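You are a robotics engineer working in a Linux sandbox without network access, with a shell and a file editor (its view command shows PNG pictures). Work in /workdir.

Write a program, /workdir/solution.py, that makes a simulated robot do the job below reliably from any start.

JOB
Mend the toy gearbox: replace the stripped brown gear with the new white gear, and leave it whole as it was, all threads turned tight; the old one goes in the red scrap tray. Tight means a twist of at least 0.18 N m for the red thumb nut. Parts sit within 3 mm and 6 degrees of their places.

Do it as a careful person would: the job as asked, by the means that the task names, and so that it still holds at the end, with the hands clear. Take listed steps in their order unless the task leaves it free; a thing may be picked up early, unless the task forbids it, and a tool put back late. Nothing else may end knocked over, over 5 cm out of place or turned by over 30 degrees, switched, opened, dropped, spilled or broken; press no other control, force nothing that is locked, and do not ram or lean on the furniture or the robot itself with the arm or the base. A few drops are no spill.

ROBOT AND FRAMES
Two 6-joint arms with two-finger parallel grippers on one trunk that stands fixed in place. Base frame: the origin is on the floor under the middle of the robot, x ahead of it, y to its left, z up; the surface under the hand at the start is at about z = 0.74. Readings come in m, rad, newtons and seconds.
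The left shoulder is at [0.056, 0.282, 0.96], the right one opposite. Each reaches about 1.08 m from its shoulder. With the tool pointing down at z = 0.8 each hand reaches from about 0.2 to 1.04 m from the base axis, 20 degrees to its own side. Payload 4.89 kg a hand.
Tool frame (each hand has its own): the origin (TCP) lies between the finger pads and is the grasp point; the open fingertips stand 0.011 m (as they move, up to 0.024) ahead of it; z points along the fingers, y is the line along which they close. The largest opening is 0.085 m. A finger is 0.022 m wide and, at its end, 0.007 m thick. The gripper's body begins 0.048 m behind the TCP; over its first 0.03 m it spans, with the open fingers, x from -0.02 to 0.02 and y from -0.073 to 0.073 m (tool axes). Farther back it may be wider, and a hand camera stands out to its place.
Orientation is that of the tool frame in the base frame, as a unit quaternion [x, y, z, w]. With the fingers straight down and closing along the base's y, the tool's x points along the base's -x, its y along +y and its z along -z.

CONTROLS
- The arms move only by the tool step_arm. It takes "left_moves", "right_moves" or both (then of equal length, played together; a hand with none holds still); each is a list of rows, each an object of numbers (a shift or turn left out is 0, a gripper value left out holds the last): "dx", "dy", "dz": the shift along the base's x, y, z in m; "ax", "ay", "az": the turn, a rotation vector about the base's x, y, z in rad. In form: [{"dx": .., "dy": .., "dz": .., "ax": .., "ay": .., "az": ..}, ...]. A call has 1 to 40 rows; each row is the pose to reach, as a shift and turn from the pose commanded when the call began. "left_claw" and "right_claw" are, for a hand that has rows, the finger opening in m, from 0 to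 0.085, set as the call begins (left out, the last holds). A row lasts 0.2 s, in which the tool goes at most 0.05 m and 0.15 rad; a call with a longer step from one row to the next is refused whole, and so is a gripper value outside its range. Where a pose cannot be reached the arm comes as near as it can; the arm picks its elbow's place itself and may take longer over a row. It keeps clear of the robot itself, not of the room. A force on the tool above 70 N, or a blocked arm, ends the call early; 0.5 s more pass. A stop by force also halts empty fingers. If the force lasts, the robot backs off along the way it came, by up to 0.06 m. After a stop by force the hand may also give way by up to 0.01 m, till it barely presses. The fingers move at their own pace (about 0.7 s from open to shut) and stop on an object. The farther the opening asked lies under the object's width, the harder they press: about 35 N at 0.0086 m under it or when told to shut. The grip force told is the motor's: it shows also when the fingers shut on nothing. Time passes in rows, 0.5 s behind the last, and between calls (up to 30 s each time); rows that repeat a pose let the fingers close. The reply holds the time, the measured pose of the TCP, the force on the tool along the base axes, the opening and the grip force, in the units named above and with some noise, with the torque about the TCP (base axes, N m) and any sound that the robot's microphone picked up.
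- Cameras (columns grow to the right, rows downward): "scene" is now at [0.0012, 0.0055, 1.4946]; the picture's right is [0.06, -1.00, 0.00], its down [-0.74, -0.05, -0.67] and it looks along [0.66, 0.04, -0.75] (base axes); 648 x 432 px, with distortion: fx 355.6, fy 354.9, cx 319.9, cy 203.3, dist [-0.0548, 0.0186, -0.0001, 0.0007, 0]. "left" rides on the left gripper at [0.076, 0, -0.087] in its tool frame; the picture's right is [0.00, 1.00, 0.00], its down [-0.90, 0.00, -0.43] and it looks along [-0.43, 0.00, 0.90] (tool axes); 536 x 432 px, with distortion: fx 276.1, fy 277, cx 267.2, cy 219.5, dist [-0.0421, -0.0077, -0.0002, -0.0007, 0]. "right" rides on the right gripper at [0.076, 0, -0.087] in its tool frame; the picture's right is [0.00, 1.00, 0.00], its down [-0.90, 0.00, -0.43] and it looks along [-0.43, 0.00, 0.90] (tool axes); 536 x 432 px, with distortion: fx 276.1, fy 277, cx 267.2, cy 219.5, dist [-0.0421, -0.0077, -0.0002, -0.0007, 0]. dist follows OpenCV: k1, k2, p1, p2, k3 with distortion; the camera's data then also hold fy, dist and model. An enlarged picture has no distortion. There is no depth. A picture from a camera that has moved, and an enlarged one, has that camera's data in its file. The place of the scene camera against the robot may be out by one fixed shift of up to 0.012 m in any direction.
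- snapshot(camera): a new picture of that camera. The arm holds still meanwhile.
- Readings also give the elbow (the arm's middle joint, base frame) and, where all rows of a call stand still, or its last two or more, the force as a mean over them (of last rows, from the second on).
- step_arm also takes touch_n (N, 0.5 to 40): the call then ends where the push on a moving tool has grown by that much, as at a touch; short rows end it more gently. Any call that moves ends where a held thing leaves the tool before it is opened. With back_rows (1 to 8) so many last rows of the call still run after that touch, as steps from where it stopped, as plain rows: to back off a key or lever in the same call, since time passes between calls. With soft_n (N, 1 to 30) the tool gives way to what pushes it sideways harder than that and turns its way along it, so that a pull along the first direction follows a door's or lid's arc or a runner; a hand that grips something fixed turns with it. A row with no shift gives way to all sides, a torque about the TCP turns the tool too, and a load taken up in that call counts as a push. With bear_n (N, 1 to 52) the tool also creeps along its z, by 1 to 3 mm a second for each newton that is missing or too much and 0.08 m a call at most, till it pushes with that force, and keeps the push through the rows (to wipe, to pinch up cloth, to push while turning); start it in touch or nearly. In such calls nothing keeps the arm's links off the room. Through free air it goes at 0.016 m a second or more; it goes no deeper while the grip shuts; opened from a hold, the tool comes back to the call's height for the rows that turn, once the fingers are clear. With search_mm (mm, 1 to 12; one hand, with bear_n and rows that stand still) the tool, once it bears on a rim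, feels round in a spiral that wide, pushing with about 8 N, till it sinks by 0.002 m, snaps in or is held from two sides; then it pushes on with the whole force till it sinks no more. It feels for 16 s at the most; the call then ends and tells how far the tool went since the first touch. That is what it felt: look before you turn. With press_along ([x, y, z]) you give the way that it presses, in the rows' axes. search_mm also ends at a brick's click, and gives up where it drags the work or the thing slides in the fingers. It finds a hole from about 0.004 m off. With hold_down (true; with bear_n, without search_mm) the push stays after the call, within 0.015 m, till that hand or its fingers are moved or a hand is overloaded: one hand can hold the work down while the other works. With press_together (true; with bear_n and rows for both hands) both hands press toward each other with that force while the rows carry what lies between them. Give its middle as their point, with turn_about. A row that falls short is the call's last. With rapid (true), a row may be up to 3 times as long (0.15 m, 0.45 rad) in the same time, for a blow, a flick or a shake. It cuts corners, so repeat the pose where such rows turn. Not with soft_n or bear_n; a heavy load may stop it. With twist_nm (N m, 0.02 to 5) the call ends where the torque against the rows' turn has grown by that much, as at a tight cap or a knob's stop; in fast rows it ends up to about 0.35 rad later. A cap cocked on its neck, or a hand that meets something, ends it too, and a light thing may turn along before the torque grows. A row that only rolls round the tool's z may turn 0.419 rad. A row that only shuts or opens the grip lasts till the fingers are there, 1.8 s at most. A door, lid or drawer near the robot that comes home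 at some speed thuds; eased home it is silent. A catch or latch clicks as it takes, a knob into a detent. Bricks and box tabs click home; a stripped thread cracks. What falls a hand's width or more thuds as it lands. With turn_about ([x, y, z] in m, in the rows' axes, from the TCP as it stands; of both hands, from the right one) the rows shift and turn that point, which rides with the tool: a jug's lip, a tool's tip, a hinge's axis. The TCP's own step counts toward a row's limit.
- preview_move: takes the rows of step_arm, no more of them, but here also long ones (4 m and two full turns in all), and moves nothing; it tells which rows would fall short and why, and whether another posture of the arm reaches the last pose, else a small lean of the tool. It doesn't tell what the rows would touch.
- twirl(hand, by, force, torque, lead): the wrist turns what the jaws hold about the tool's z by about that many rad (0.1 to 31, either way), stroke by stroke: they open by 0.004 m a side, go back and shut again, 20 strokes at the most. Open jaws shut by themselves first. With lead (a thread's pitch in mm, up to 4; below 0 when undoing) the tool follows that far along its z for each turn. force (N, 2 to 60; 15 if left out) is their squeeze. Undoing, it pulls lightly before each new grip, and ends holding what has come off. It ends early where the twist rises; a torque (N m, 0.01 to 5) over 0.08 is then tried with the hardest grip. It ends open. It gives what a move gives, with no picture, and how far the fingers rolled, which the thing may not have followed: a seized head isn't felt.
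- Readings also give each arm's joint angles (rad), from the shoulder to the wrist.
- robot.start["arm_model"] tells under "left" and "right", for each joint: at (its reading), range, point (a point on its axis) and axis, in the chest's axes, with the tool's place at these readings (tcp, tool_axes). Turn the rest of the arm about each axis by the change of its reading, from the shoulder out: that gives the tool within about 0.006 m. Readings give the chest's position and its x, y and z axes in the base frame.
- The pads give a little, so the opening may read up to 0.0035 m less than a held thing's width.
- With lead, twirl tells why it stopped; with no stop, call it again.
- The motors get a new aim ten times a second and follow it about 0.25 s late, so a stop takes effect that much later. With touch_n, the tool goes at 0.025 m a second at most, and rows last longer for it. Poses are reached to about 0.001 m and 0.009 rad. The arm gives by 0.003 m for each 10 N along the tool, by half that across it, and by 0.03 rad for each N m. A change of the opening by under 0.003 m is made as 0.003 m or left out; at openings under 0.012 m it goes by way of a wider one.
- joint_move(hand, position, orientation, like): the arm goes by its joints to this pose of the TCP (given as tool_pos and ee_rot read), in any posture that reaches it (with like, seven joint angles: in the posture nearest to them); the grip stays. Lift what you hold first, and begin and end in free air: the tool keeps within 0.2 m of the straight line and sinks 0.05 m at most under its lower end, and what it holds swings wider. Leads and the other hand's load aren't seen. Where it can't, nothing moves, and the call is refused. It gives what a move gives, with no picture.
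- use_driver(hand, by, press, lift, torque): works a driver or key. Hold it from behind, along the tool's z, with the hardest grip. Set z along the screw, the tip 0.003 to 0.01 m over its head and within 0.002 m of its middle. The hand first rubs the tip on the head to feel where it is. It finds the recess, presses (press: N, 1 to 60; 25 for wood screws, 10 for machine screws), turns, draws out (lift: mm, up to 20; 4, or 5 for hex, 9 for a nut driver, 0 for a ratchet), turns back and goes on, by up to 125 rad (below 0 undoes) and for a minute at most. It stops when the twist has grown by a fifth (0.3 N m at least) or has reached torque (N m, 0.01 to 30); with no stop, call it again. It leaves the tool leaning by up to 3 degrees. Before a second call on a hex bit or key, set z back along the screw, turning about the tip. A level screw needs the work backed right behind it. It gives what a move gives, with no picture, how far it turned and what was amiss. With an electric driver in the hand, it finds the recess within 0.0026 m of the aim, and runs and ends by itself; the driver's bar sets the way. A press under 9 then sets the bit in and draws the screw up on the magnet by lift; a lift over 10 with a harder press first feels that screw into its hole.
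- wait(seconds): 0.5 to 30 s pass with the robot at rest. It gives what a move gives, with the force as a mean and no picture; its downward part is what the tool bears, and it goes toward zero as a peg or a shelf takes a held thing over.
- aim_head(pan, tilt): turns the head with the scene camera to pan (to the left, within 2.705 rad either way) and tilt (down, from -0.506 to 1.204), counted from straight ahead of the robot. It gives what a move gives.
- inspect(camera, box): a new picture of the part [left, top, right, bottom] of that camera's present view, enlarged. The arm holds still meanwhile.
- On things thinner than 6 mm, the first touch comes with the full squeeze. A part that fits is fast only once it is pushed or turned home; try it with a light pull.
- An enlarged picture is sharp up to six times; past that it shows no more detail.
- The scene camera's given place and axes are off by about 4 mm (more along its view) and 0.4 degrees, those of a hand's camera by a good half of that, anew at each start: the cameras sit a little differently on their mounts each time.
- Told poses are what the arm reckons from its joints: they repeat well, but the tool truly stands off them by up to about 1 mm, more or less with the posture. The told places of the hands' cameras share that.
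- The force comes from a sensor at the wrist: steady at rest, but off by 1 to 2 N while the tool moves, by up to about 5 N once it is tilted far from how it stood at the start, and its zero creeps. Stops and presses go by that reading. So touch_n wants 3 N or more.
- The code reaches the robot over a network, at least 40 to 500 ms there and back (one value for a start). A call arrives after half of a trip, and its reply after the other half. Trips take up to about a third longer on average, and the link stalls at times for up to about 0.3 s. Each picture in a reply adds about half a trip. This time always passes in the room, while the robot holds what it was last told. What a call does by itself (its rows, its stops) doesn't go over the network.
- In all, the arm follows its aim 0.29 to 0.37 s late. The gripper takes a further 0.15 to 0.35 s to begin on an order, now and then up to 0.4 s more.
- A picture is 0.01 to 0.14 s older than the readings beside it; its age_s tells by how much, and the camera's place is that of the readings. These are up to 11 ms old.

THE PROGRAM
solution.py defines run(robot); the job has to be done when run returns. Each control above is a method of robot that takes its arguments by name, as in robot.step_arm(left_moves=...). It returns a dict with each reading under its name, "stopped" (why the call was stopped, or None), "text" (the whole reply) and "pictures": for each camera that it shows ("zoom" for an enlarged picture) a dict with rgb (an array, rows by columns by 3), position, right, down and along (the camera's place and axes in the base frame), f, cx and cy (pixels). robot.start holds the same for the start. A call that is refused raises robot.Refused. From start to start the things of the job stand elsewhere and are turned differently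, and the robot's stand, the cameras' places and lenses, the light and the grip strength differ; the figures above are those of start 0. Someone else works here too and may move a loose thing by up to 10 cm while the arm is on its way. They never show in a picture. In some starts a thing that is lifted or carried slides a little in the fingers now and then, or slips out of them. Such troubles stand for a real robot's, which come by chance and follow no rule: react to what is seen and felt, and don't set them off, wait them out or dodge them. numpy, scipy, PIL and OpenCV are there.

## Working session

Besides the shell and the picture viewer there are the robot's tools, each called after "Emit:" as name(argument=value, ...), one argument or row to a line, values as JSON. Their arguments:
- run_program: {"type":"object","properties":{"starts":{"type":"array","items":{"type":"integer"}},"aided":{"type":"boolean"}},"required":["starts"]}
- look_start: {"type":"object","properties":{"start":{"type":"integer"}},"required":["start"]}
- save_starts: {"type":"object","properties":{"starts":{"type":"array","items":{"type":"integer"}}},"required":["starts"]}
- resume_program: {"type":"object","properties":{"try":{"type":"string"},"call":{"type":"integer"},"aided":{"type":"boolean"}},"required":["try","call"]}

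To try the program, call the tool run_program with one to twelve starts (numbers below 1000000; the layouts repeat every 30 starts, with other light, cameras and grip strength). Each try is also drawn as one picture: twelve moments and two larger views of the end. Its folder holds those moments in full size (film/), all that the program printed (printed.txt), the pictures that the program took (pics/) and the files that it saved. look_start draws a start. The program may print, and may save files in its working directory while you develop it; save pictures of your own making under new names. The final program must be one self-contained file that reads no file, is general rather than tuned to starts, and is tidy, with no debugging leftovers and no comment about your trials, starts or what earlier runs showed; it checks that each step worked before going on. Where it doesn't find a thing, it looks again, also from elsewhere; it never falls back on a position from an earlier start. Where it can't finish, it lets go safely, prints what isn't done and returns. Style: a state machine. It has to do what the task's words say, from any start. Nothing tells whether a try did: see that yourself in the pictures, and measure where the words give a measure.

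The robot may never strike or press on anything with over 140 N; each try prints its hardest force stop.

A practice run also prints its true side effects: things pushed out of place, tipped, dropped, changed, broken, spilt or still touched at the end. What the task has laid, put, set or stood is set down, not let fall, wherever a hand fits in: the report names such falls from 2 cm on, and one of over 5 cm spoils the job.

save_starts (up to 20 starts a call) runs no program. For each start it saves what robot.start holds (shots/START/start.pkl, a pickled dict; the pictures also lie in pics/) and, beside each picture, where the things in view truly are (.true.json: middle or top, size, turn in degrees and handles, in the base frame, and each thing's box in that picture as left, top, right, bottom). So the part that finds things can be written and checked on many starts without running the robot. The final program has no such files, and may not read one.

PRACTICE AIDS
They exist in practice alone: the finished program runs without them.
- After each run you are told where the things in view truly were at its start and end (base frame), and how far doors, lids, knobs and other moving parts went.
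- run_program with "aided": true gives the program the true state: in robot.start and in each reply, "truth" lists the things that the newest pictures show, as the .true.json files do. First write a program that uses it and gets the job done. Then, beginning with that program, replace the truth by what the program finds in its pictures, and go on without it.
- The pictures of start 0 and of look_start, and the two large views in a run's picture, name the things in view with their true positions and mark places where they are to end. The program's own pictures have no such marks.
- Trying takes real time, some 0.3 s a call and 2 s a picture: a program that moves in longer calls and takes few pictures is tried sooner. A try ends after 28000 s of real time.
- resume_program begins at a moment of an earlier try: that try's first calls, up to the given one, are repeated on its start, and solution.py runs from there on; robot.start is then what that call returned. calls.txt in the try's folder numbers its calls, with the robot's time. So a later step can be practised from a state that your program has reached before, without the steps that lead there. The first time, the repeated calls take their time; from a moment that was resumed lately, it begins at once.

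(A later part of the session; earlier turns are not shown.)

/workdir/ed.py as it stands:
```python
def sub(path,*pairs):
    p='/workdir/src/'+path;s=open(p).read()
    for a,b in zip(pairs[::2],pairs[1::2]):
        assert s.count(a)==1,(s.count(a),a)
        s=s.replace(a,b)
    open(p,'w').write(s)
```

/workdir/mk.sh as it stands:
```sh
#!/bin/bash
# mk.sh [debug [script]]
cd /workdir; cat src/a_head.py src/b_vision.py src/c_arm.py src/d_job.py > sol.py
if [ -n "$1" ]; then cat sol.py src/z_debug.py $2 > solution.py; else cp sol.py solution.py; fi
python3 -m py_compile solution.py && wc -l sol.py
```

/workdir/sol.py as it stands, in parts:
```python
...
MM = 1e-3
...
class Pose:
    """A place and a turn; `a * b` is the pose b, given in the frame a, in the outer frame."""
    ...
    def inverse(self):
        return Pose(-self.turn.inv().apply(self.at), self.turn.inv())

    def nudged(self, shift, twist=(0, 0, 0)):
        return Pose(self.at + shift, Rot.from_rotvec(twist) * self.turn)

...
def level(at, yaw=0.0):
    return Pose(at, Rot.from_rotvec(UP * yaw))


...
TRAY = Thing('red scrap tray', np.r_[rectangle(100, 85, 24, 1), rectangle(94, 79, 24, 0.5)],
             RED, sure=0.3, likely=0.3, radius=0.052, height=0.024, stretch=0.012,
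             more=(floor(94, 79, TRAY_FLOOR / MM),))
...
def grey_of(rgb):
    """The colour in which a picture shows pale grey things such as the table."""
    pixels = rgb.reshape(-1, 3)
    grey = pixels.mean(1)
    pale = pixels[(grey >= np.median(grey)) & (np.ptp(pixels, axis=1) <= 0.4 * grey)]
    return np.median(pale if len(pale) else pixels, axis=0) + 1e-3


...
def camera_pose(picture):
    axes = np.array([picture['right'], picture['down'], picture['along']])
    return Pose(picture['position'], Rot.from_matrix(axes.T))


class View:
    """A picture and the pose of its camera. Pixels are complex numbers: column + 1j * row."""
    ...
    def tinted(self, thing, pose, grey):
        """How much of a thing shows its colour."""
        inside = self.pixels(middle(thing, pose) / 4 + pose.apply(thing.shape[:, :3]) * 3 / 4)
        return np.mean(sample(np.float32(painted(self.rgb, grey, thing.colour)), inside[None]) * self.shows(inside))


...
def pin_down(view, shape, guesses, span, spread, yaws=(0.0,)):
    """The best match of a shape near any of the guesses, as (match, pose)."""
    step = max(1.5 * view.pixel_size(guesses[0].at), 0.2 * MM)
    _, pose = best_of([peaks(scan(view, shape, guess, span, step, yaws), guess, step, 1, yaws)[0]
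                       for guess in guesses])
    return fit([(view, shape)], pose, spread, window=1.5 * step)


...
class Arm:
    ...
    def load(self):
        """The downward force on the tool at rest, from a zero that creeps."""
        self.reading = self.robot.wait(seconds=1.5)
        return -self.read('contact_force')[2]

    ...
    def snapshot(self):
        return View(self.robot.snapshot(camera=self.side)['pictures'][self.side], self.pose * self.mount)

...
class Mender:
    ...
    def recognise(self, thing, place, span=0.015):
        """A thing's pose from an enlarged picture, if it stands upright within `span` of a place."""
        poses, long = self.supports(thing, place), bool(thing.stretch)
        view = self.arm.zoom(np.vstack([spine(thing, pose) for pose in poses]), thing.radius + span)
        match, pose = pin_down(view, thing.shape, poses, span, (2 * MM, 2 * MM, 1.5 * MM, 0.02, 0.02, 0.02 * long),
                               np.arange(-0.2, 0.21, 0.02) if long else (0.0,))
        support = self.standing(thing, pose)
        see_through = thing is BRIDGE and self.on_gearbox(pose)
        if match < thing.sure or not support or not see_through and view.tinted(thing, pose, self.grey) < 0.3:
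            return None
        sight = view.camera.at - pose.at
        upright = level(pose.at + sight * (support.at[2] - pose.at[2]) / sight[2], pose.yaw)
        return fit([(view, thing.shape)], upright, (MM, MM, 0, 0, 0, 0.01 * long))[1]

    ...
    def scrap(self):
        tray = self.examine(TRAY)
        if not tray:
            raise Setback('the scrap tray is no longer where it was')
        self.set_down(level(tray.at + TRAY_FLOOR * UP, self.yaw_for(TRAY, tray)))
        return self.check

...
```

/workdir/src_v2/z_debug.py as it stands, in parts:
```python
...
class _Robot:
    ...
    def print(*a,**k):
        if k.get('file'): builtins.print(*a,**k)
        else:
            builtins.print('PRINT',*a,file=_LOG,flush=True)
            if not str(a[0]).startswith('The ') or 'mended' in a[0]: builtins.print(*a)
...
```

Emit:
run_program(
  starts=[140,141,142,143,144,145,146,147,148,149],
)

```text
start 140: the program ran to its end; ended at 707 s after 197 calls; force stops 0; side effects: none; picture: runs/040_start140/film.png
truly, at the start (base frame, m): gearbox case middle [0.672, -0.13, 0.776], turned -90.0 degrees; new white gear middle [0.577, -0.295, 0.751], turned -10.0 degrees; orange gear middle [0.672, -0.158, 0.759], turned -90.0 degrees; green gear middle [0.672, -0.191, 0.762], turned -90.0 degrees; blue gear middle [0.672, -0.13, 0.768], turned -90.0 degrees; clear bridge middle [0.672, -0.13, 0.791], turned -90.0 degrees; red thumb nut middle [0.672, -0.13, 0.803], turned -90.0 degrees; stripped brown gear middle [0.672, -0.096, 0.763], turned -90.0 degrees; scrap tray top [0.53, 0.068, 0.744], turned -90.0 degrees; circuit board middle [0.652, -0.495, 0.748], turned 0.0 degrees; red lamp lens middle [0.537, -0.505, 0.747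], turned -90.0 degrees; red scrap tray middle [0.53, 0.068, 0.752], turned -90.0 degrees; green power button middle [0.537, -0.56, 0.752], turned -90.0 degrees; gearbox leaflet middle [0.965, -0.156, 0.873], turned -79.0 degrees; handset case middle [0.547, -0.68, 0.748], turned -90.0 degrees; handset cover middle [0.777, -0.68, 0.76], turned -90.0 degrees
truly, at the end (base frame, m): gearbox case middle [0.672, -0.13, 0.776], turned -90.0 degrees; new white gear middle [0.672, -0.096, 0.763], turned -10.0 degrees; orange gear middle [0.672, -0.158, 0.759], turned -90.0 degrees; green gear middle [0.673, -0.192, 0.762], turned -90.0 degrees; blue gear middle [0.672, -0.13, 0.768], turned -89.0 degrees; clear bridge middle [0.672, -0.13, 0.791], turned -90.0 degrees; red thumb nut middle [0.672, -0.13, 0.803], turned 71.0 degrees; stripped brown gear middle [0.53, 0.07, 0.755], turned -90.0 degrees; scrap tray top [0.53, 0.068, 0.744], turned -90.0 degrees; red scrap tray middle [0.53, 0.068, 0.752], turned -90.0 degrees; gearbox leaflet middle [0.965, -0.156, 0.873], turned -79.0 degrees; circuit board middle [0.652, -0.495, 0.748], turned 0.0 degrees
The red thumb nut is laid aside.
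The clear bridge is laid aside.
The blue gear is laid aside.
The stripped brown gear is in the scrap tray.
The new white gear is mounted.
The blue gear is mounted.
The clear bridge is mounted.
The red thumb nut is mounted.
The stripped brown gear is in the scrap tray.
The gearbox is mended.

start 141: the program ran to its end; ended at 775 s after 202 calls; force stops 0; side effects: none; picture: runs/040_start141/film.png
truly, at the start (base frame, m): gearbox case middle [0.722, -0.13, 0.776], turned -90.0 degrees; new white gear middle [0.635, -0.259, 0.751], turned 124.0 degrees; orange gear middle [0.722, -0.159, 0.759], turned -90.0 degrees; green gear middle [0.722, -0.192, 0.762], turned -90.0 degrees; blue gear middle [0.722, -0.13, 0.768], turned -90.0 degrees; clear bridge middle [0.722, -0.13, 0.791], turned -90.0 degrees; red thumb nut middle [0.722, -0.13, 0.803], turned -90.0 degrees; stripped brown gear middle [0.722, -0.097, 0.763], turned -90.0 degrees; scrap tray top [0.59, 0.055, 0.744], turned -104.0 degrees; red scrap tray middle [0.59, 0.055, 0.752], turned -104.0 degrees; circuit board middle [0.702, -0.495, 0.748], turned 0.0 degrees; red lamp lens middle [0.587, -0.505, 0.747], turned -90.0 degrees; green power button middle [0.587, -0.56, 0.752], turned -90.0 degrees; handset case middle [0.597, -0.68, 0.748], turned -90.0 degrees; handset cover middle [0.827, -0.68, 0.76], turned -90.0 degrees
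truly, at the end (base frame, m): gearbox case middle [0.722, -0.13, 0.776], turned -90.0 degrees; new white gear middle [0.722, -0.097, 0.763], turned 124.0 degrees; orange gear middle [0.723, -0.158, 0.759], turned -90.0 degrees; green gear middle [0.722, -0.191, 0.762], turned -90.0 degrees; blue gear middle [0.722, -0.13, 0.768], turned -89.0 degrees; clear bridge middle [0.722, -0.13, 0.791], turned -90.0 degrees; red thumb nut middle [0.722, -0.13, 0.803], turned 78.0 degrees; stripped brown gear middle [0.591, 0.055, 0.755], turned -90.0 degrees; scrap tray top [0.59, 0.055, 0.744], turned -104.0 degrees; red scrap tray middle [0.59, 0.055, 0.752], turned -104.0 degrees; gearbox leaflet middle [1.013, -0.114, 0.873], turned -109.0 degrees; circuit board middle [0.702, -0.495, 0.748], turned 0.0 degrees
The red thumb nut is laid aside.
The clear bridge is laid aside.
The blue gear is laid aside.
The stripped brown gear is in the scrap tray.
The new white gear is mounted.
The blue gear is mounted.
The clear bridge is mounted.
The red thumb nut is mounted.
The stripped brown gear is in the scrap tray.
The gearbox is mended.

start 142: the program ran to its end; ended at 782 s after 208 calls; force stops 0; side effects: none; picture: runs/040_start142/film.png
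truly, at the start (base frame, m): gearbox case middle [0.722, -0.03, 0.776], turned -90.0 degrees; new white gear middle [0.602, -0.06, 0.751], turned 54.0 degrees; orange gear middle [0.722, -0.059, 0.759], turned -90.0 degrees; green gear middle [0.722, -0.092, 0.762], turned -90.0 degrees; blue gear middle [0.722, -0.03, 0.768], turned -90.0 degrees; clear bridge middle [0.722, -0.03, 0.791], turned -90.0 degrees; red thumb nut middle [0.722, -0.03, 0.803], turned -90.0 degrees; stripped brown gear middle [0.722, 0.003, 0.763], turned -90.0 degrees; scrap tray top [0.602, 0.061, 0.744], turned -88.0 degrees; red lamp lens middle [0.587, -0.405, 0.747], turned -90.0 degrees; green power button middle [0.587, -0.46, 0.752], turned -90.0 degrees; circuit board middle [0.702, -0.395, 0.748], turned 0.0 degrees; red scrap tray middle [0.602, 0.061, 0.752], turned -88.0 degrees; handset case middle [0.597, -0.58, 0.748], turned -90.0 degrees; gearbox leaflet middle [0.948, -0.126, 0.873], turned -93.0 degrees
truly, at the end (base frame, m): gearbox case middle [0.722, -0.03, 0.776], turned -90.0 degrees; new white gear middle [0.722, 0.004, 0.763], turned 55.0 degrees; orange gear middle [0.722, -0.058, 0.759], turned -90.0 degrees; green gear middle [0.722, -0.091, 0.762], turned -90.0 degrees; blue gear middle [0.722, -0.03, 0.768], turned -89.0 degrees; clear bridge middle [0.722, -0.029, 0.791], turned -90.0 degrees; red thumb nut middle [0.722, -0.03, 0.803], turned 56.0 degrees; stripped brown gear middle [0.603, 0.063, 0.755], turned -89.0 degrees; scrap tray top [0.602, 0.061, 0.744], turned -88.0 degrees; red scrap tray middle [0.602, 0.061, 0.752], turned -88.0 degrees; gearbox leaflet middle [0.948, -0.126, 0.873], turned -93.0 degrees; circuit board middle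 [0.702, -0.395, 0.748], turned 0.0 degrees
The red thumb nut is laid aside.
The clear bridge is laid aside.
The blue gear is laid aside.
Trying again: the scrap tray is no longer where it was.
The stripped brown gear is in the scrap tray.
The new white gear is mounted.
The blue gear is mounted.
The clear bridge is mounted.
The red thumb nut is mounted.
The stripped brown gear is in the scrap tray.
The gearbox is mended.

start 143: the program ran to its end; ended at 690 s after 192 calls; force stops 0; side effects: none; picture: runs/040_start143/film.png
truly, at the start (base frame, m): gearbox case middle [0.772, -0.08, 0.776], turned -90.0 degrees; new white gear middle [0.86, -0.134, 0.751], turned -173.0 degrees; orange gear middle [0.772, -0.109, 0.759], turned -90.0 degrees; green gear middle [0.772, -0.142, 0.762], turned -90.0 degrees; blue gear middle [0.772, -0.08, 0.768], turned -90.0 degrees; clear bridge middle [0.772, -0.08, 0.791], turned -90.0 degrees; red thumb nut middle [0.772, -0.08, 0.803], turned -90.0 degrees; stripped brown gear middle [0.772, -0.047, 0.763], turned -90.0 degrees; scrap tray top [0.641, 0.061, 0.744], turned -106.0 degrees; red lamp lens middle [0.637, -0.455, 0.747], turned -90.0 degrees; green power button middle [0.637, -0.51, 0.752], turned -90.0 degrees; circuit board middle [0.752, -0.445, 0.748], turned 0.0 degrees; red scrap tray middle [0.641, 0.061, 0.752], turned -106.0 degrees; handset case middle [0.647, -0.63, 0.748], turned -90.0 degrees; handset cover middle [0.877, -0.63, 0.76], turned -90.0 degrees
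truly, at the end (base frame, m): gearbox case middle [0.772, -0.079, 0.776], turned -90.0 degrees; new white gear middle [0.772, -0.046, 0.763], turned 97.0 degrees; orange gear middle [0.773, -0.108, 0.759], turned -89.0 degrees; green gear middle [0.773, -0.141, 0.762], turned -89.0 degrees; blue gear middle [0.773, -0.08, 0.768], turned -90.0 degrees; clear bridge middle [0.773, -0.08, 0.791], turned -90.0 degrees; red thumb nut middle [0.772, -0.079, 0.803], turned 69.0 degrees; stripped brown gear middle [0.641, 0.061, 0.755], turned -90.0 degrees; scrap tray top [0.641, 0.061, 0.744], turned -106.0 degrees; red scrap tray middle [0.641, 0.061, 0.752], turned -106.0 degrees; gearbox leaflet middle [1.016, -0.079, 0.873], turned -89.0 degrees; circuit board middle [0.752, -0.445, 0.748], turned 0.0 degrees
The red thumb nut is laid aside.
The clear bridge is laid aside.
The blue gear is laid aside.
The stripped brown gear is in the scrap tray.
The new white gear is mounted.
The blue gear is mounted.
The clear bridge is mounted.
The red thumb nut is mounted.
The stripped brown gear is in the scrap tray.
The gearbox is mended.

start 144: the program ran to its end; ended at 673 s after 192 calls; force stops 0; side effects: none; picture: runs/040_start144/film.png
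truly, at the start (base frame, m): gearbox case middle [0.772, -0.03, 0.776], turned -90.0 degrees; new white gear middle [0.874, -0.133, 0.751], turned -53.0 degrees; orange gear middle [0.772, -0.059, 0.759], turned -90.0 degrees; green gear middle [0.772, -0.092, 0.762], turned -90.0 degrees; blue gear middle [0.772, -0.03, 0.768], turned -90.0 degrees; clear bridge middle [0.772, -0.03, 0.791], turned -90.0 degrees; red thumb nut middle [0.772, -0.03, 0.803], turned -90.0 degrees; stripped brown gear middle [0.772, 0.003, 0.763], turned -90.0 degrees; scrap tray top [0.623, 0.1, 0.744], turned -87.0 degrees; red scrap tray middle [0.623, 0.1, 0.752], turned -87.0 degrees; red lamp lens middle [0.637, -0.405, 0.747], turned -90.0 degrees; green power button middle [0.637, -0.46, 0.752], turned -90.0 degrees; circuit board middle [0.752, -0.395, 0.748], turned 0.0 degrees
truly, at the end (base frame, m): gearbox case middle [0.772, -0.03, 0.776], turned -90.0 degrees; new white gear middle [0.772, 0.004, 0.763], turned -152.0 degrees; orange gear middle [0.772, -0.058, 0.759], turned -89.0 degrees; green gear middle [0.772, -0.091, 0.762], turned -89.0 degrees; blue gear middle [0.772, -0.03, 0.768], turned -89.0 degrees; clear bridge middle [0.772, -0.03, 0.791], turned -90.0 degrees; red thumb nut middle [0.772, -0.03, 0.803], turned 75.0 degrees; stripped brown gear middle [0.623, 0.102, 0.755], turned -78.0 degrees; scrap tray top [0.623, 0.1, 0.744], turned -87.0 degrees; red scrap tray middle [0.623, 0.1, 0.752], turned -87.0 degrees; gearbox leaflet middle [1.078, -0.012, 0.873], turned -87.0 degrees; circuit board middle [0.752, -0.395, 0.748], turned 0.0 degrees
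The red thumb nut is laid aside.
The clear bridge is laid aside.
The blue gear is laid aside.
The stripped brown gear is in the scrap tray.
The new white gear is mounted.
The blue gear is mounted.
The clear bridge is mounted.
The red thumb nut is mounted.
The stripped brown gear is in the scrap tray.
The gearbox is mended.

start 145: the program ran to its end; ended at 841 s after 221 calls; force stops 0; side effects: none; picture: runs/040_start145/film.png
truly, at the start (base frame, m): gearbox case middle [0.772, -0.13, 0.776], turned -90.0 degrees; new white gear middle [0.881, 0.007, 0.751], turned 46.0 degrees; orange gear middle [0.772, -0.158, 0.759], turned -90.0 degrees; green gear middle [0.772, -0.191, 0.762], turned -90.0 degrees; blue gear middle [0.772, -0.13, 0.768], turned -90.0 degrees; clear bridge middle [0.772, -0.13, 0.791], turned -90.0 degrees; red thumb nut middle [0.772, -0.13, 0.803], turned -90.0 degrees; stripped brown gear middle [0.772, -0.096, 0.763], turned -90.0 degrees; scrap tray top [0.641, -0.194, 0.744], turned -2.0 degrees; red lamp lens middle [0.637, -0.505, 0.747], turned -90.0 degrees; circuit board middle [0.752, -0.495, 0.748], turned 0.0 degrees; red scrap tray middle [0.641, -0.194, 0.752], turned -2.0 degrees; green power button middle [0.637, -0.56, 0.752], turned -90.0 degrees; handset case middle [0.647, -0.68, 0.748], turned -90.0 degrees
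truly, at the end (base frame, m): gearbox case middle [0.772, -0.13, 0.776], turned -90.0 degrees; new white gear middle [0.772, -0.097, 0.763], turned -72.0 degrees; orange gear middle [0.773, -0.159, 0.759], turned -90.0 degrees; green gear middle [0.773, -0.192, 0.762], turned -90.0 degrees; blue gear middle [0.772, -0.13, 0.768], turned -89.0 degrees; clear bridge middle [0.772, -0.13, 0.791], turned -90.0 degrees; red thumb nut middle [0.772, -0.13, 0.803], turned 71.0 degrees; stripped brown gear middle [0.642, -0.193, 0.755], turned -90.0 degrees; scrap tray top [0.641, -0.194, 0.744], turned -2.0 degrees; red scrap tray middle [0.641, -0.194, 0.752], turned -2.0 degrees; gearbox leaflet middle [1.06, -0.111, 0.873], turned -100.0 degrees; circuit board middle [0.752, -0.495, 0.748], turned 0.0 degrees
The red thumb nut is laid aside.
The clear bridge is laid aside.
The blue gear is laid aside.
The stripped brown gear is in the scrap tray.
Trying again: the new white gear is not mounted yet.
The new white gear is mounted.
The blue gear is mounted.
The clear bridge is mounted.
The red thumb nut is mounted.
The stripped brown gear is in the scrap tray.
The gearbox is mended.

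start 146: the program ran to its end; ended at 743 s after 192 calls; force stops 0; side effects: none; picture: runs/040_start146/film.png
truly, at the start (base frame, m): gearbox case middle [0.722, -0.03, 0.776], turned -90.0 degrees; new white gear middle [0.704, -0.264, 0.751], turned 142.0 degrees; orange gear middle [0.722, -0.059, 0.759], turned -90.0 degrees; green gear middle [0.722, -0.092, 0.762], turned -90.0 degrees; blue gear middle [0.722, -0.03, 0.768], turned -90.0 degrees; clear bridge middle [0.722, -0.03, 0.791], turned -90.0 degrees; red thumb nut middle [0.722, -0.03, 0.803], turned -90.0 degrees; stripped brown gear middle [0.722, 0.003, 0.763], turned -90.0 degrees; scrap tray top [0.587, -0.04, 0.744], turned -90.0 degrees; circuit board middle [0.702, -0.395, 0.748], turned 0.0 degrees; red lamp lens middle [0.587, -0.405, 0.747], turned -90.0 degrees; green power button middle [0.587, -0.46, 0.752], turned -90.0 degrees; red scrap tray middle [0.587, -0.04, 0.752], turned -90.0 degrees; gearbox leaflet middle [0.944, -0.042, 0.873], turned -88.0 degrees; handset cover middle [0.827, -0.58, 0.76], turned -90.0 degrees; handset case middle [0.597, -0.58, 0.748], turned -90.0 degrees
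truly, at the end (base frame, m): gearbox case middle [0.722, -0.03, 0.776], turned -90.0 degrees; new white gear middle [0.722, 0.004, 0.763], turned 143.0 degrees; orange gear middle [0.722, -0.058, 0.759], turned -90.0 degrees; green gear middle [0.722, -0.091, 0.762], turned -90.0 degrees; blue gear middle [0.722, -0.03, 0.768], turned -88.0 degrees; clear bridge middle [0.722, -0.03, 0.791], turned -90.0 degrees; red thumb nut middle [0.722, -0.03, 0.803], turned 74.0 degrees; stripped brown gear middle [0.587, -0.039, 0.755], turned -89.0 degrees; scrap tray top [0.587, -0.04, 0.744], turned -90.0 degrees; red scrap tray middle [0.587, -0.04, 0.752], turned -90.0 degrees; gearbox leaflet middle [0.944, -0.042, 0.873], turned -88.0 degrees; circuit board middle [0.702, -0.395, 0.748], turned 0.0 degrees
The red thumb nut is laid aside.
The clear bridge is laid aside.
The blue gear is laid aside.
The stripped brown gear is in the scrap tray.
The new white gear is mounted.
The blue gear is mounted.
The clear bridge is mounted.
The red thumb nut is mounted.
The stripped brown gear is in the scrap tray.
The gearbox is mended.

start 147: the program ran to its end; ended at 709 s after 201 calls; force stops 0; side effects: none; picture: runs/040_start147/film.png
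truly, at the start (base frame, m): gearbox case middle [0.672, -0.18, 0.776], turned -90.0 degrees; new white gear middle [0.65, -0.008, 0.751], turned -24.0 degrees; orange gear middle [0.672, -0.209, 0.759], turned -90.0 degrees; green gear middle [0.672, -0.242, 0.762], turned -90.0 degrees; blue gear middle [0.672, -0.18, 0.768], turned -90.0 degrees; clear bridge middle [0.672, -0.18, 0.791], turned -90.0 degrees; red thumb nut middle [0.672, -0.18, 0.803], turned -90.0 degrees; stripped brown gear middle [0.672, -0.147, 0.763], turned -90.0 degrees; scrap tray top [0.546, 0.009, 0.744], turned -102.0 degrees; red scrap tray middle [0.546, 0.009, 0.752], turned -102.0 degrees; red lamp lens middle [0.537, -0.555, 0.747], turned -90.0 degrees; circuit board middle [0.652, -0.545, 0.748], turned 0.0 degrees; green power button middle [0.537, -0.61, 0.752], turned -90.0 degrees; gearbox leaflet middle [0.907, -0.259, 0.873], turned -99.0 degrees
truly, at the end (base frame, m): gearbox case middle [0.672, -0.18, 0.776], turned -90.0 degrees; new white gear middle [0.672, -0.147, 0.763], turned -23.0 degrees; orange gear middle [0.672, -0.209, 0.759], turned -89.0 degrees; green gear middle [0.673, -0.242, 0.762], turned -89.0 degrees; blue gear middle [0.672, -0.18, 0.768], turned -90.0 degrees; clear bridge middle [0.672, -0.18, 0.791], turned -90.0 degrees; red thumb nut middle [0.672, -0.18, 0.803], turned 84.0 degrees; stripped brown gear middle [0.546, 0.01, 0.755], turned -90.0 degrees; scrap tray top [0.546, 0.009, 0.744], turned -102.0 degrees; red scrap tray middle [0.546, 0.009, 0.752], turned -102.0 degrees; gearbox leaflet middle [0.907, -0.259, 0.873], turned -99.0 degrees; circuit board middle [0.652, -0.545, 0.748], turned 0.0 degrees
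The red thumb nut is laid aside.
The clear bridge is laid aside.
The blue gear is laid aside.
The stripped brown gear is in the scrap tray.
The new white gear is mounted.
The blue gear is mounted.
The clear bridge is mounted.
Trying again: stopped in row 8 (right hand): the held thing left the tool; the commanded pose is now the measured one.
The red thumb nut is mounted.
The stripped brown gear is in the scrap tray.
The gearbox is mended.

start 148: the program ran to its end; ended at 728 s after 195 calls; force stops 0; side effects: none; picture: runs/040_start148/film.png
truly, at the start (base frame, m): gearbox case middle [0.672, -0.03, 0.776], turned -90.0 degrees; new white gear middle [0.515, -0.013, 0.751], turned 72.0 degrees; orange gear middle [0.672, -0.059, 0.759], turned -90.0 degrees; green gear middle [0.672, -0.092, 0.762], turned -90.0 degrees; blue gear middle [0.672, -0.03, 0.768], turned -90.0 degrees; clear bridge middle [0.672, -0.03, 0.791], turned -90.0 degrees; red thumb nut middle [0.672, -0.03, 0.803], turned -90.0 degrees; stripped brown gear middle [0.672, 0.003, 0.763], turned -90.0 degrees; scrap tray top [0.553, 0.141, 0.744], turned -99.0 degrees; red scrap tray middle [0.553, 0.141, 0.752], turned -99.0 degrees; circuit board middle [0.652, -0.395, 0.748], turned 0.0 degrees; red lamp lens middle [0.537, -0.405, 0.747], turned -90.0 degrees; gearbox leaflet middle [0.891, -0.103, 0.873], turned -73.0 degrees; green power button middle [0.537, -0.46, 0.752], turned -90.0 degrees
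truly, at the end (base frame, m): gearbox case middle [0.672, -0.03, 0.776], turned -90.0 degrees; new white gear middle [0.672, 0.003, 0.763], turned 67.0 degrees; orange gear middle [0.672, -0.059, 0.759], turned -89.0 degrees; green gear middle [0.672, -0.092, 0.762], turned -89.0 degrees; blue gear middle [0.672, -0.03, 0.768], turned -84.0 degrees; clear bridge middle [0.672, -0.03, 0.791], turned -89.0 degrees; red thumb nut middle [0.672, -0.03, 0.803], turned 88.0 degrees; stripped brown gear middle [0.553, 0.142, 0.755], turned -81.0 degrees; scrap tray top [0.553, 0.141, 0.744], turned -99.0 degrees; red scrap tray middle [0.553, 0.141, 0.752], turned -99.0 degrees; gearbox leaflet middle [0.891, -0.103, 0.873], turned -73.0 degrees; circuit board middle [0.652, -0.395, 0.748], turned 0.0 degrees
The red thumb nut is laid aside.
The clear bridge is laid aside.
The blue gear is laid aside.
The stripped brown gear is in the scrap tray.
The new white gear is mounted.
The blue gear is mounted.
The clear bridge is mounted.
The red thumb nut is mounted.
The stripped brown gear is in the scrap tray.
The gearbox is mended.

start 149: the program ran to its end; ended at 706 s after 212 calls; force stops 0; side effects: none; picture: runs/040_start149/film.png
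truly, at the start (base frame, m): gearbox case middle [0.822, -0.18, 0.776], turned -90.0 degrees; new white gear middle [0.728, -0.304, 0.751], turned -88.0 degrees; orange gear middle [0.822, -0.208, 0.759], turned -90.0 degrees; green gear middle [0.822, -0.241, 0.762], turned -90.0 degrees; blue gear middle [0.822, -0.18, 0.768], turned -90.0 degrees; clear bridge middle [0.822, -0.18, 0.791], turned -90.0 degrees; red thumb nut middle [0.822, -0.18, 0.803], turned -90.0 degrees; stripped brown gear middle [0.822, -0.146, 0.763], turned -90.0 degrees; scrap tray top [0.702, -0.08, 0.744], turned -121.0 degrees; red scrap tray middle [0.702, -0.08, 0.752], turned -121.0 degrees; red lamp lens middle [0.687, -0.555, 0.747], turned -90.0 degrees; green power button middle [0.687, -0.61, 0.752], turned -90.0 degrees; circuit board middle [0.802, -0.545, 0.748], turned 0.0 degrees
truly, at the end (base frame, m): gearbox case middle [0.822, -0.18, 0.776], turned -90.0 degrees; new white gear middle [0.821, -0.147, 0.763], turned -88.0 degrees; orange gear middle [0.821, -0.209, 0.759], turned -90.0 degrees; green gear middle [0.821, -0.241, 0.762], turned -90.0 degrees; blue gear middle [0.822, -0.18, 0.768], turned -90.0 degrees; clear bridge middle [0.822, -0.18, 0.791], turned -90.0 degrees; red thumb nut middle [0.822, -0.18, 0.803], turned 61.0 degrees; stripped brown gear middle [0.703, -0.08, 0.755], turned -90.0 degrees; scrap tray top [0.702, -0.08, 0.744], turned -121.0 degrees; red scrap tray middle [0.702, -0.08, 0.752], turned -121.0 degrees; gearbox leaflet middle [1.13, -0.15, 0.873], turned -81.0 degrees; circuit board middle [0.802, -0.545, 0.748], turned 0.0 degrees
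The red thumb nut is laid aside.
The clear bridge is laid aside.
The blue gear is laid aside.
The stripped brown gear is in the scrap tray.
The new white gear is mounted.
The blue gear is mounted.
The clear bridge is mounted.
The red thumb nut is mounted.
The stripped brown gear is in the scrap tray.
The gearbox is mended.
```

```bash
cd /workdir && for s in 147 148; do grep twirl runs/040_start$s/calls.txt | tail -2; done; cat > solution.py <<'E'
def nut(r):
    return [t['yaw'] for t in r.get('truth') or [] if 'nut' in t['name']][0]
def run(robot):
    r=robot.snapshot(camera='right')
    print('as left',nut(r),[(t['name'],t['tilt']) for t in r['truth'] if 'nut' in t['name'] or 'bridge' in t['name']])
    robot.step_arm(right_moves=[{}],right_claw=0.0)
    z=robot.wait(seconds=1.5)['right_wrist_torque'][2]
    out=[]
    for k in range(7):
        r=robot.step_arm(right_moves=[dict(az=-0.02)]*3)
        out.append((round(r['right_wrist_torque'][2]-z,2),nut(robot.snapshot(camera='right'))))
    print('zero',z,'tightening twist, nut yaw',out)
    robot.step_arm(right_moves=[{}],right_claw=0.04)
E
python3 - <<'E'
import glob
from PIL import Image,ImageDraw
fs=sorted(glob.glob('/workdir/runs/040_start142/pics/*_zoom.png'))[17:29]
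W,H=300,242
im=Image.new('RGB',(W*6,H*2))
for i,f in enumerate(fs):
    p=Image.open(f).convert('RGB').resize((W,H),Image.LANCZOS);ImageDraw.Draw(p).text((3,3),f[-12:],fill='yellow');im.paste(p,(W*(i%6),H*(i//6)))
im.save('/workdir/my/tray142.png')
E
```

```text
190 681.4 s twirl
192 695.2 s twirl
184 698.7 s twirl
186 713.1 s twirl
```

View /workdir/my/tray142.png

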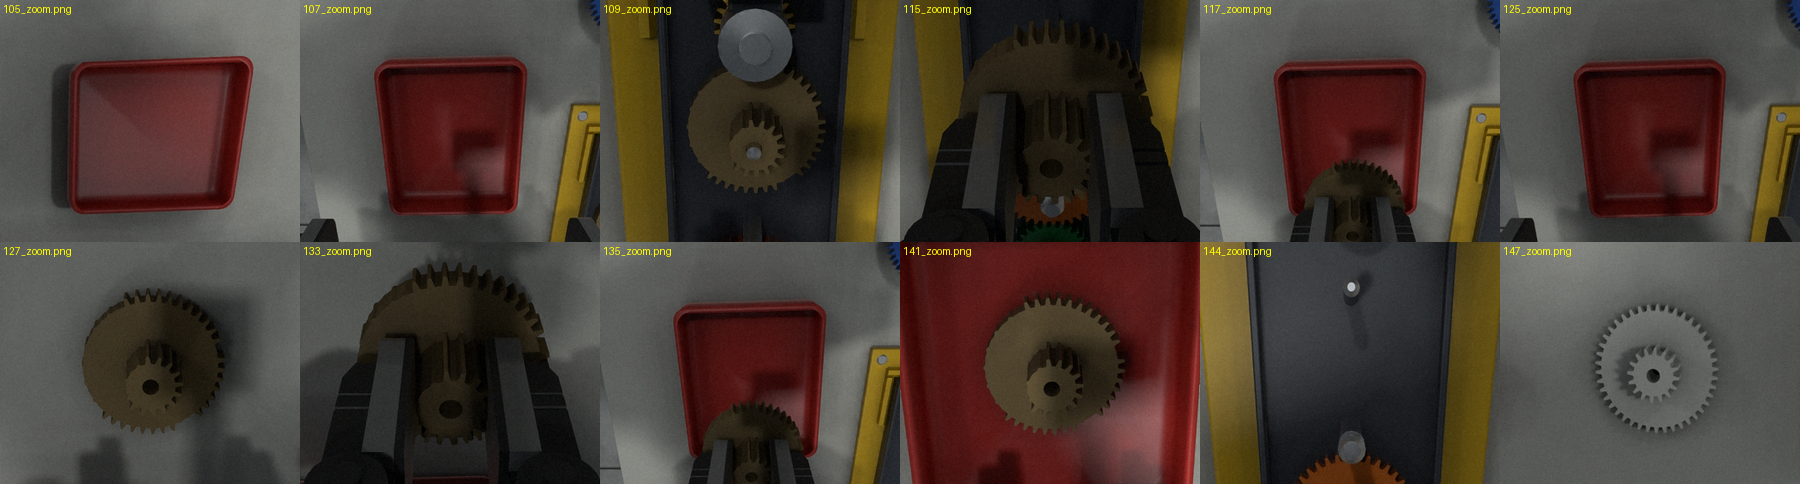

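Emit:
resume_program(
  try="040_start147",
  call=193,
  aided=true,
)

```text
start 147: the program ran to its end; ended at 713 s after 18 calls; force stops 0; side effects: none; picture: runs/041_start147/film.png
truly, at the start (base frame, m): gearbox case middle [0.672, -0.18, 0.776], turned -90.0 degrees; new white gear middle [0.65, -0.008, 0.751], turned -24.0 degrees; orange gear middle [0.672, -0.209, 0.759], turned -90.0 degrees; green gear middle [0.672, -0.242, 0.762], turned -90.0 degrees; blue gear middle [0.672, -0.18, 0.768], turned -90.0 degrees; clear bridge middle [0.672, -0.18, 0.791], turned -90.0 degrees; red thumb nut middle [0.672, -0.18, 0.803], turned -90.0 degrees; stripped brown gear middle [0.672, -0.147, 0.763], turned -90.0 degrees; scrap tray top [0.546, 0.009, 0.744], turned -102.0 degrees; red scrap tray middle [0.546, 0.009, 0.752], turned -102.0 degrees; red lamp lens middle [0.537, -0.555, 0.747], turned -90.0 degrees; circuit board middle [0.652, -0.545, 0.748], turned 0.0 degrees; green power button middle [0.537, -0.61, 0.752], turned -90.0 degrees; gearbox leaflet middle [0.907, -0.259, 0.873], turned -99.0 degrees
truly, at the end (base frame, m): gearbox case middle [0.672, -0.18, 0.776], turned -90.0 degrees; new white gear middle [0.672, -0.147, 0.763], turned -24.0 degrees; orange gear middle [0.672, -0.209, 0.759], turned -90.0 degrees; green gear middle [0.672, -0.242, 0.762], turned -90.0 degrees; blue gear middle [0.672, -0.18, 0.768], turned -90.0 degrees; clear bridge middle [0.672, -0.18, 0.791], turned -90.0 degrees; red thumb nut middle [0.672, -0.18, 0.803], turned 80.0 degrees; stripped brown gear middle [0.546, 0.01, 0.755], turned -90.0 degrees; scrap tray top [0.546, 0.009, 0.744], turned -102.0 degrees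; gearbox leaflet middle [0.907, -0.259, 0.873], turned -99.0 degrees; red scrap tray middle [0.546, 0.009, 0.752], turned -102.0 degrees; circuit board middle [0.652, -0.545, 0.748], turned 0.0 degrees
as left 84.0 [('clear bridge', 0), ('red thumb nut', 0)]
zero -0.03 tightening twist, nut yaw [(0.18, 84.0), (0.25, 83.0), (0.3, 83.0), (0.3, 83.0), (0.3, 82.0), (0.34, 81.0), (0.34, 80.0)]
```

Emit:
resume_program(
  try="040_start148",
  call=187,
  aided=true,
)

```text
start 148: the program ran to its end; ended at 734 s after 18 calls; force stops 0; side effects: none; picture: runs/042_start148/film.png
truly, at the start (base frame, m): gearbox case middle [0.672, -0.03, 0.776], turned -90.0 degrees; new white gear middle [0.515, -0.013, 0.751], turned 72.0 degrees; orange gear middle [0.672, -0.059, 0.759], turned -90.0 degrees; green gear middle [0.672, -0.092, 0.762], turned -90.0 degrees; blue gear middle [0.672, -0.03, 0.768], turned -90.0 degrees; clear bridge middle [0.672, -0.03, 0.791], turned -90.0 degrees; red thumb nut middle [0.672, -0.03, 0.803], turned -90.0 degrees; stripped brown gear middle [0.672, 0.003, 0.763], turned -90.0 degrees; scrap tray top [0.553, 0.141, 0.744], turned -99.0 degrees; red scrap tray middle [0.553, 0.141, 0.752], turned -99.0 degrees; circuit board middle [0.652, -0.395, 0.748], turned 0.0 degrees; red lamp lens middle [0.537, -0.405, 0.747], turned -90.0 degrees; gearbox leaflet middle [0.891, -0.103, 0.873], turned -73.0 degrees; green power button middle [0.537, -0.46, 0.752], turned -90.0 degrees
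truly, at the end (base frame, m): gearbox case middle [0.672, -0.03, 0.776], turned -90.0 degrees; new white gear middle [0.672, 0.003, 0.763], turned 67.0 degrees; orange gear middle [0.672, -0.059, 0.759], turned -90.0 degrees; green gear middle [0.671, -0.092, 0.762], turned -90.0 degrees; blue gear middle [0.672, -0.03, 0.768], turned -85.0 degrees; clear bridge middle [0.672, -0.03, 0.791], turned -90.0 degrees; red thumb nut middle [0.672, -0.03, 0.803], turned 84.0 degrees; stripped brown gear middle [0.553, 0.142, 0.755], turned -81.0 degrees; scrap tray top [0.553, 0.141, 0.744], turned -99.0 degrees; red scrap tray middle [0.553, 0.141, 0.752], turned -99.0 degrees; gearbox leaflet middle [0.891, -0.103, 0.873], turned -73.0 degrees; circuit board middle [0.652, -0.395, 0.748], turned 0.0 degrees
as left 88.0 [('clear bridge', 0), ('red thumb nut', 0)]
zero -0.02 tightening twist, nut yaw [(0.12, 87.0), (0.3, 87.0), (0.3, 86.0), (0.36, 86.0), (0.37, 85.0), (0.42, 85.0), (0.42, 84.0)]
```

```bash
cd /workdir && cat > t29.py <<'E'
import json,glob,pickle,numpy as np
from PIL import Image
from sol import *
np.set_printoptions(precision=1,suppress=True)
def probe(view,place):
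    match,pose=pin_down(view,TRAY.shape,[place],0.015,(2*MM,2*MM,1.5*MM,.02,.02,.02),np.arange(-.2,.21,.02))
    return match,pose
for n in ('107','117','125','135'):
    f='runs/040_start142/pics/%s_zoom'%n;j=json.load(open(f+'.json'));j['rgb']=np.array(Image.open(f+'.png').convert('RGB'))
    v=View(j,camera_pose(j));pl=level([.602,.061,.74],np.radians(92))
    m,p=probe(v,pl);print(n,'%.2f'%m,(p.at-pl.at)*1e3,'tilt %.3f'%p.tilt,'tint %.2f'%v.tinted(TRAY,p,grey_of(np.float32(Image.open(sorted(glob.glob('runs/040_start142/pics/*_right.png'))[-1]).convert('RGB')))))
out=[]
for d in sorted(glob.glob('runs/02[689]*')+glob.glob('runs/03[012]*')):
    P=pickle.load(open(d+'/views.pkl','rb'))
    for v in P['views']:
        if 'scrap' in v['by'] and 'recognise' in v['by'] and TRAY.name in v['truth']:
            t=v['truth'][TRAY.name];pl=level(np.r_[t['centre'][:2],P['table']],np.radians(t['yaw']))
            m,p=probe(View(v['pic'],Pose(v['cam'][0],Rot.from_quat(v['cam'][1]))),pl)
            out.append((round(abs(p.at[2]-pl.at[2])*1e3,1),round(p.tilt,3),round(m,2),d[5:]))
print(len(out),*sorted(out)[::-1][:8],sep='\n');print(*sorted(out,key=lambda o:-o[1])[:5],sep='\n')
E
python3 t29.py 2>&1 | sed 's/np.float64//g'
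```

```text
107 0.68 [-0.2  1.2  1.2] tilt 0.027 tint 1.00
117 0.49 [2.9 0.2 1.2] tilt 0.025 tint 0.76
125 0.68 [-0.2  1.   1.3] tilt 0.025 tint 1.00
135 0.51 [2.9 0.3 1.4] tilt 0.027 tint 0.75
45
((1.9), (0.012), (0.73), '026_start30')
((1.5), (0.021), (0.73), '028_start46')
((1.5), (0.015), (0.73), '029_start50')
((1.4), (0.031), (0.71), '030_start62')
((1.4), (0.019), (0.74), '028_start42')
((1.4), (0.017), (0.72), '032_start61')
((1.3), (0.021), (0.7), '032_start68')
((1.3), (0.013), (0.64), '031_start95')
((0.0), (0.048), (0.67), '026_start33')
((0.9), (0.047), (0.72), '026_start39')
((1.2), (0.039), (0.57), '026_start35')
((1.1), (0.039), (0.54), '029_start55')
((0.9), (0.038), (0.73), '029_start58')
```

```bash
cd /workdir && ./mk.sh debug
```

```text
1314 sol.py
```

Emit:
run_program(
  starts=[142],
  aided=true,
)

```text
start 142: the program ran to its end; ended at 748 s after 192 calls; force stops 0; side effects: none; picture: runs/043_start142/film.png
truly, at the start (base frame, m): gearbox case middle [0.722, -0.03, 0.776], turned -90.0 degrees; new white gear middle [0.602, -0.06, 0.751], turned 54.0 degrees; orange gear middle [0.722, -0.059, 0.759], turned -90.0 degrees; green gear middle [0.722, -0.092, 0.762], turned -90.0 degrees; blue gear middle [0.722, -0.03, 0.768], turned -90.0 degrees; clear bridge middle [0.722, -0.03, 0.791], turned -90.0 degrees; red thumb nut middle [0.722, -0.03, 0.803], turned -90.0 degrees; stripped brown gear middle [0.722, 0.003, 0.763], turned -90.0 degrees; scrap tray top [0.602, 0.061, 0.744], turned -88.0 degrees; red lamp lens middle [0.587, -0.405, 0.747], turned -90.0 degrees; green power button middle [0.587, -0.46, 0.752], turned -90.0 degrees; circuit board middle [0.702, -0.395, 0.748], turned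 0.0 degrees; red scrap tray middle [0.602, 0.061, 0.752], turned -88.0 degrees; handset case middle [0.597, -0.58, 0.748], turned -90.0 degrees; gearbox leaflet middle [0.948, -0.126, 0.873], turned -93.0 degrees
truly, at the end (base frame, m): gearbox case middle [0.722, -0.03, 0.776], turned -90.0 degrees; new white gear middle [0.722, 0.003, 0.763], turned 56.0 degrees; orange gear middle [0.722, -0.059, 0.759], turned -89.0 degrees; green gear middle [0.722, -0.092, 0.762], turned -89.0 degrees; blue gear middle [0.722, -0.03, 0.768], turned -90.0 degrees; clear bridge middle [0.722, -0.03, 0.791], turned -89.0 degrees; red thumb nut middle [0.722, -0.03, 0.803], turned 86.0 degrees; stripped brown gear middle [0.602, 0.063, 0.755], turned -90.0 degrees; scrap tray top [0.602, 0.061, 0.744], turned -88.0 degrees; red scrap tray middle [0.602, 0.061, 0.752], turned -88.0 degrees; gearbox leaflet middle [0.948, -0.126, 0.873], turned -93.0 degrees; circuit board middle [0.702, -0.395, 0.748], turned 0.0 degrees
The gearbox is mended.
VERDICT ok t=747 []
```

```bash
cd /workdir && d=$(ls -d runs/*_start142 | tail -1); echo $d; grep -B1 -E 'RECOG red scrap' $d/log.txt | cut -c1-170; grep -E 'CAL' $d/log.txt
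```

```text
runs/043_start142
 356.9    pin_down v19 match 0.93 [601.12  61.12 738.92] tilt 1.4
 356.9   RECOG red scrap tray err [-0.96 -0.35 -0.  ] tilt 0.0/0 yaw 91.7/-88.0 at [0.602, 0.061, 0.752]
--
 363.3    pin_down v20 match 0.88 [601.47  61.89 739.58] tilt 1.1
 363.3   RECOG red scrap tray err [-0.51  1.2  -0.  ] tilt 0.0/0 yaw 91.6/-88.0 at [0.602, 0.061, 0.752]
--
 384.4    pin_down v23 match 0.68 [601.8   63.05 739.03] tilt 1.3
 384.4   RECOG red scrap tray err [-0.57  2.65 -0.  ] tilt 0.0/0 yaw 91.6/-88.0 at [0.602, 0.061, 0.752]
--
 738.8    pin_down v47 match 0.88 [601.48  61.76 739.24] tilt 1.3
 738.8   RECOG red scrap tray err [-0.62  1.16 -0.  ] tilt 0.0/0 yaw 91.7/-88.0 at [0.602, 0.061, 0.752]
  47.5   CAL table 740.00 [ 78.45  -0.79 -91.25] err [-0.21  0.6  -0.  ] tilt 0.0/0 yaw -89.7/-90.0 at [0.722, -0.03, 0.776]
```

```bash
cd /workdir && cat > t30.py <<'E'
import json,glob,pickle,numpy as np
from PIL import Image
from sol import *
np.set_printoptions(precision=1,suppress=True)
P=pickle.load(open('runs/043_start142/views.pkl','rb'));v=P['views'][23]
cam=Pose(v['cam'][0],Rot.from_quat(v['cam'][1]));fix=camera_pose(v['pic']).inverse()*cam
rng=np.random.default_rng(0)
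for n in ('117','135'):
    f='runs/040_start142/pics/%s_zoom'%n;j=json.load(open(f+'.json'));j['rgb']=np.array(Image.open(f+'.png').convert('RGB'))
    view=View(j,camera_pose(j)*fix);out=[]
    for k in range(14):
        pl=level(np.array([.6015,.062,.74])+rng.normal(0,1,3)*[.0005,.0005,.0006],np.radians(91.6))
        m,p=pin_down(view,TRAY.shape,[pl],0.015,(2*MM,2*MM,1.5*MM,.02,.02,.02),np.arange(-.2,.21,.02))
        out.append('m%.2f dy%.1f dz%.1f t%.3f'%(m,(p.at-pl.at)[1]*1e3,(p.at-pl.at)[2]*1e3,p.tilt))
    print(n,*out,sep=' | ')
E
python3 t30.py
```

```text
117 | m0.69 dy1.1 dz-1.6 t0.018 | m0.69 dy2.0 dz-1.3 t0.019 | m0.68 dy0.7 dz-0.8 t0.012 | m0.69 dy1.1 dz-1.2 t0.031 | m0.71 dy-3.4 dz-0.3 t0.008 | m0.69 dy1.2 dz-1.0 t0.023 | m0.68 dy0.7 dz-1.1 t0.011 | m0.67 dy2.0 dz-1.3 t0.021 | m0.67 dy1.5 dz-0.6 t0.022 | m0.69 dy1.1 dz-1.3 t0.027 | m0.69 dy1.2 dz-1.1 t0.014 | m0.67 dy-4.0 dz-0.6 t0.085 | m0.69 dy1.1 dz-1.7 t0.015 | m0.67 dy-3.3 dz-1.3 t0.085
135 | m0.66 dy-3.8 dz-1.2 t0.008 | m0.66 dy-4.2 dz-2.2 t0.010 | m0.68 dy0.3 dz-1.1 t0.017 | m0.68 dy1.0 dz-1.3 t0.016 | m0.66 dy-3.6 dz-1.3 t0.008 | m0.68 dy1.6 dz-0.5 t0.017 | m0.66 dy-2.8 dz-2.0 t0.008 | m0.66 dy-3.6 dz-0.8 t0.008 | m0.68 dy0.3 dz-1.3 t0.016 | m0.68 dy1.0 dz-1.3 t0.016 | m0.68 dy1.3 dz-2.0 t0.016 | m0.66 dy-3.1 dz-1.6 t0.008 | m0.66 dy-4.4 dz-1.1 t0.008 | m0.68 dy1.2 dz-0.2 t0.016
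```

```bash
cd /workdir && python3 - <<'E'
from ed import sub
sub('d_job.py',
"""        match, pose = pin_down(view, thing.shape, poses, span, (2 * MM, 2 * MM, 1.5 * MM, 0.02, 0.02, 0.02 * long),
                               np.arange(-0.2, 0.21, 0.02) if long else (0.0,))
""",
"""        rise, tip = (0.0, 0.0) if thing is TRAY else (1.5 * MM, 0.02)    # the tray always lies flat on the table
        match, pose = pin_down(view, thing.shape, poses, span, (2 * MM, 2 * MM, rise, tip, tip, 0.02 * long),
                               np.arange(-0.2, 0.21, 0.02) if long else (0.0,))
""",
"'the scrap tray is no longer where it was'", "'the scrap tray is not to be seen in its place'")
E
./mk.sh; cat > t31.py <<'E'
import glob,pickle,numpy as np
from sol import *
rng=np.random.default_rng(0);out=[];false=[]
for d in sorted(glob.glob('runs/02[689]*')+glob.glob('runs/03[012]*')+glob.glob('runs/043*')):
    P=pickle.load(open(d+'/views.pkl','rb'));n=0
    for v in P['views']:
        if 'recognise' not in v['by'] or TRAY.name not in v['truth'] or not ('scrap' in v['by'] or 'prepare' in v['by']): continue
        t=v['truth'][TRAY.name];true=level(np.r_[t['centre'][:2],P['table']],np.radians(t['yaw']))
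        view=View(v['pic'],Pose(v['cam'][0],Rot.from_quat(v['cam'][1])))
        def go(pl): return pin_down(view,TRAY.shape,[pl],0.015,(2*MM,2*MM,0,0,0,.02),np.arange(-.2,.21,.02))
        m,p=go(true.nudged(np.r_[rng.normal(0,.002,2),0]))
        out.append((round(m,2),round(np.linalg.norm(p.at-true.at)*1e3,1),'hand' if 'scrap' in v['by'] else 'free',d[5:]))
        if 'scrap' in v['by']:
            for r in (.025,.04,.06):
                a=rng.uniform(0,6.3);m,p=go(true.nudged(r*np.array([np.cos(a),np.sin(a),0])))
                false.append((round(m,2),round(np.linalg.norm(p.at-true.at)*1e3),round(view.tinted(TRAY,p,P['grey']),2)))
print(len(out),'lowest',sorted(out)[:6]);print('worst place',sorted(out,key=lambda o:-o[1])[:6])
print('tray moved: accepted',[f for f in sorted(false,key=lambda f:-f[1]) if f[0]>.3 and f[2]>.3 and f[1]>6],'of',len(false))
E
python3 t31.py | sed 's/np.float[0-9]*//g'
```

```text
1315 sol.py
186 lowest [((0.43), (0.7), 'hand', '028_start49'), ((0.5), (1.5), 'hand', '029_start55'), ((0.55), (0.6), 'hand', '031_start95'), ((0.57), (2.9), 'hand', '026_start30'), ((0.58), (0.7), 'free', '028_start49'), ((0.59), (0.5), 'hand', '026_start35')]
worst place [((0.62), (11.8), 'free', '031_start95'), ((0.69), (4.9), 'free', '031_start95'), ((0.73), (3.3), 'hand', '026_start31'), ((0.88), (3.3), 'free', '028_start47'), ((0.74), (3.1), 'hand', '028_start43'), ((0.57), (2.9), 'hand', '026_start30')]
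tray moved: accepted [((0.31), 43, (0.57)), ((0.43), 26, (0.61)), ((0.43), 26, (0.63)), ((0.42), 25, (0.65)), ((0.32), 25, (0.53)), ((0.32), 24, (0.58)), ((0.43), 24, (0.56)), ((0.48), 24, (0.58)), ((0.33), 23, (0.55)), ((0.31), 17, (0.59)), ((0.56), 15, (0.69)), ((0.44), 15, (0.63)), ((0.53), 15, (0.68)), ((0.55), 13, (0.78)), ((0.46), 12, (0.76)), ((0.52), 12, (0.77)), ((0.56), 11, (0.79)), ((0.32), 11, (0.76)), ((0.35), 10, (0.77)), ((0.55), 10, (0.59)), ((0.37), 9, (0.76)), ((0.37), 9, (0.72)), ((0.5), 9, (0.68)), ((0.49), 8, (0.71)), ((0.31), 7, (0.73)), ((0.6), 7, (0.7)), ((0.31), 7, (0.71))] of 138
```

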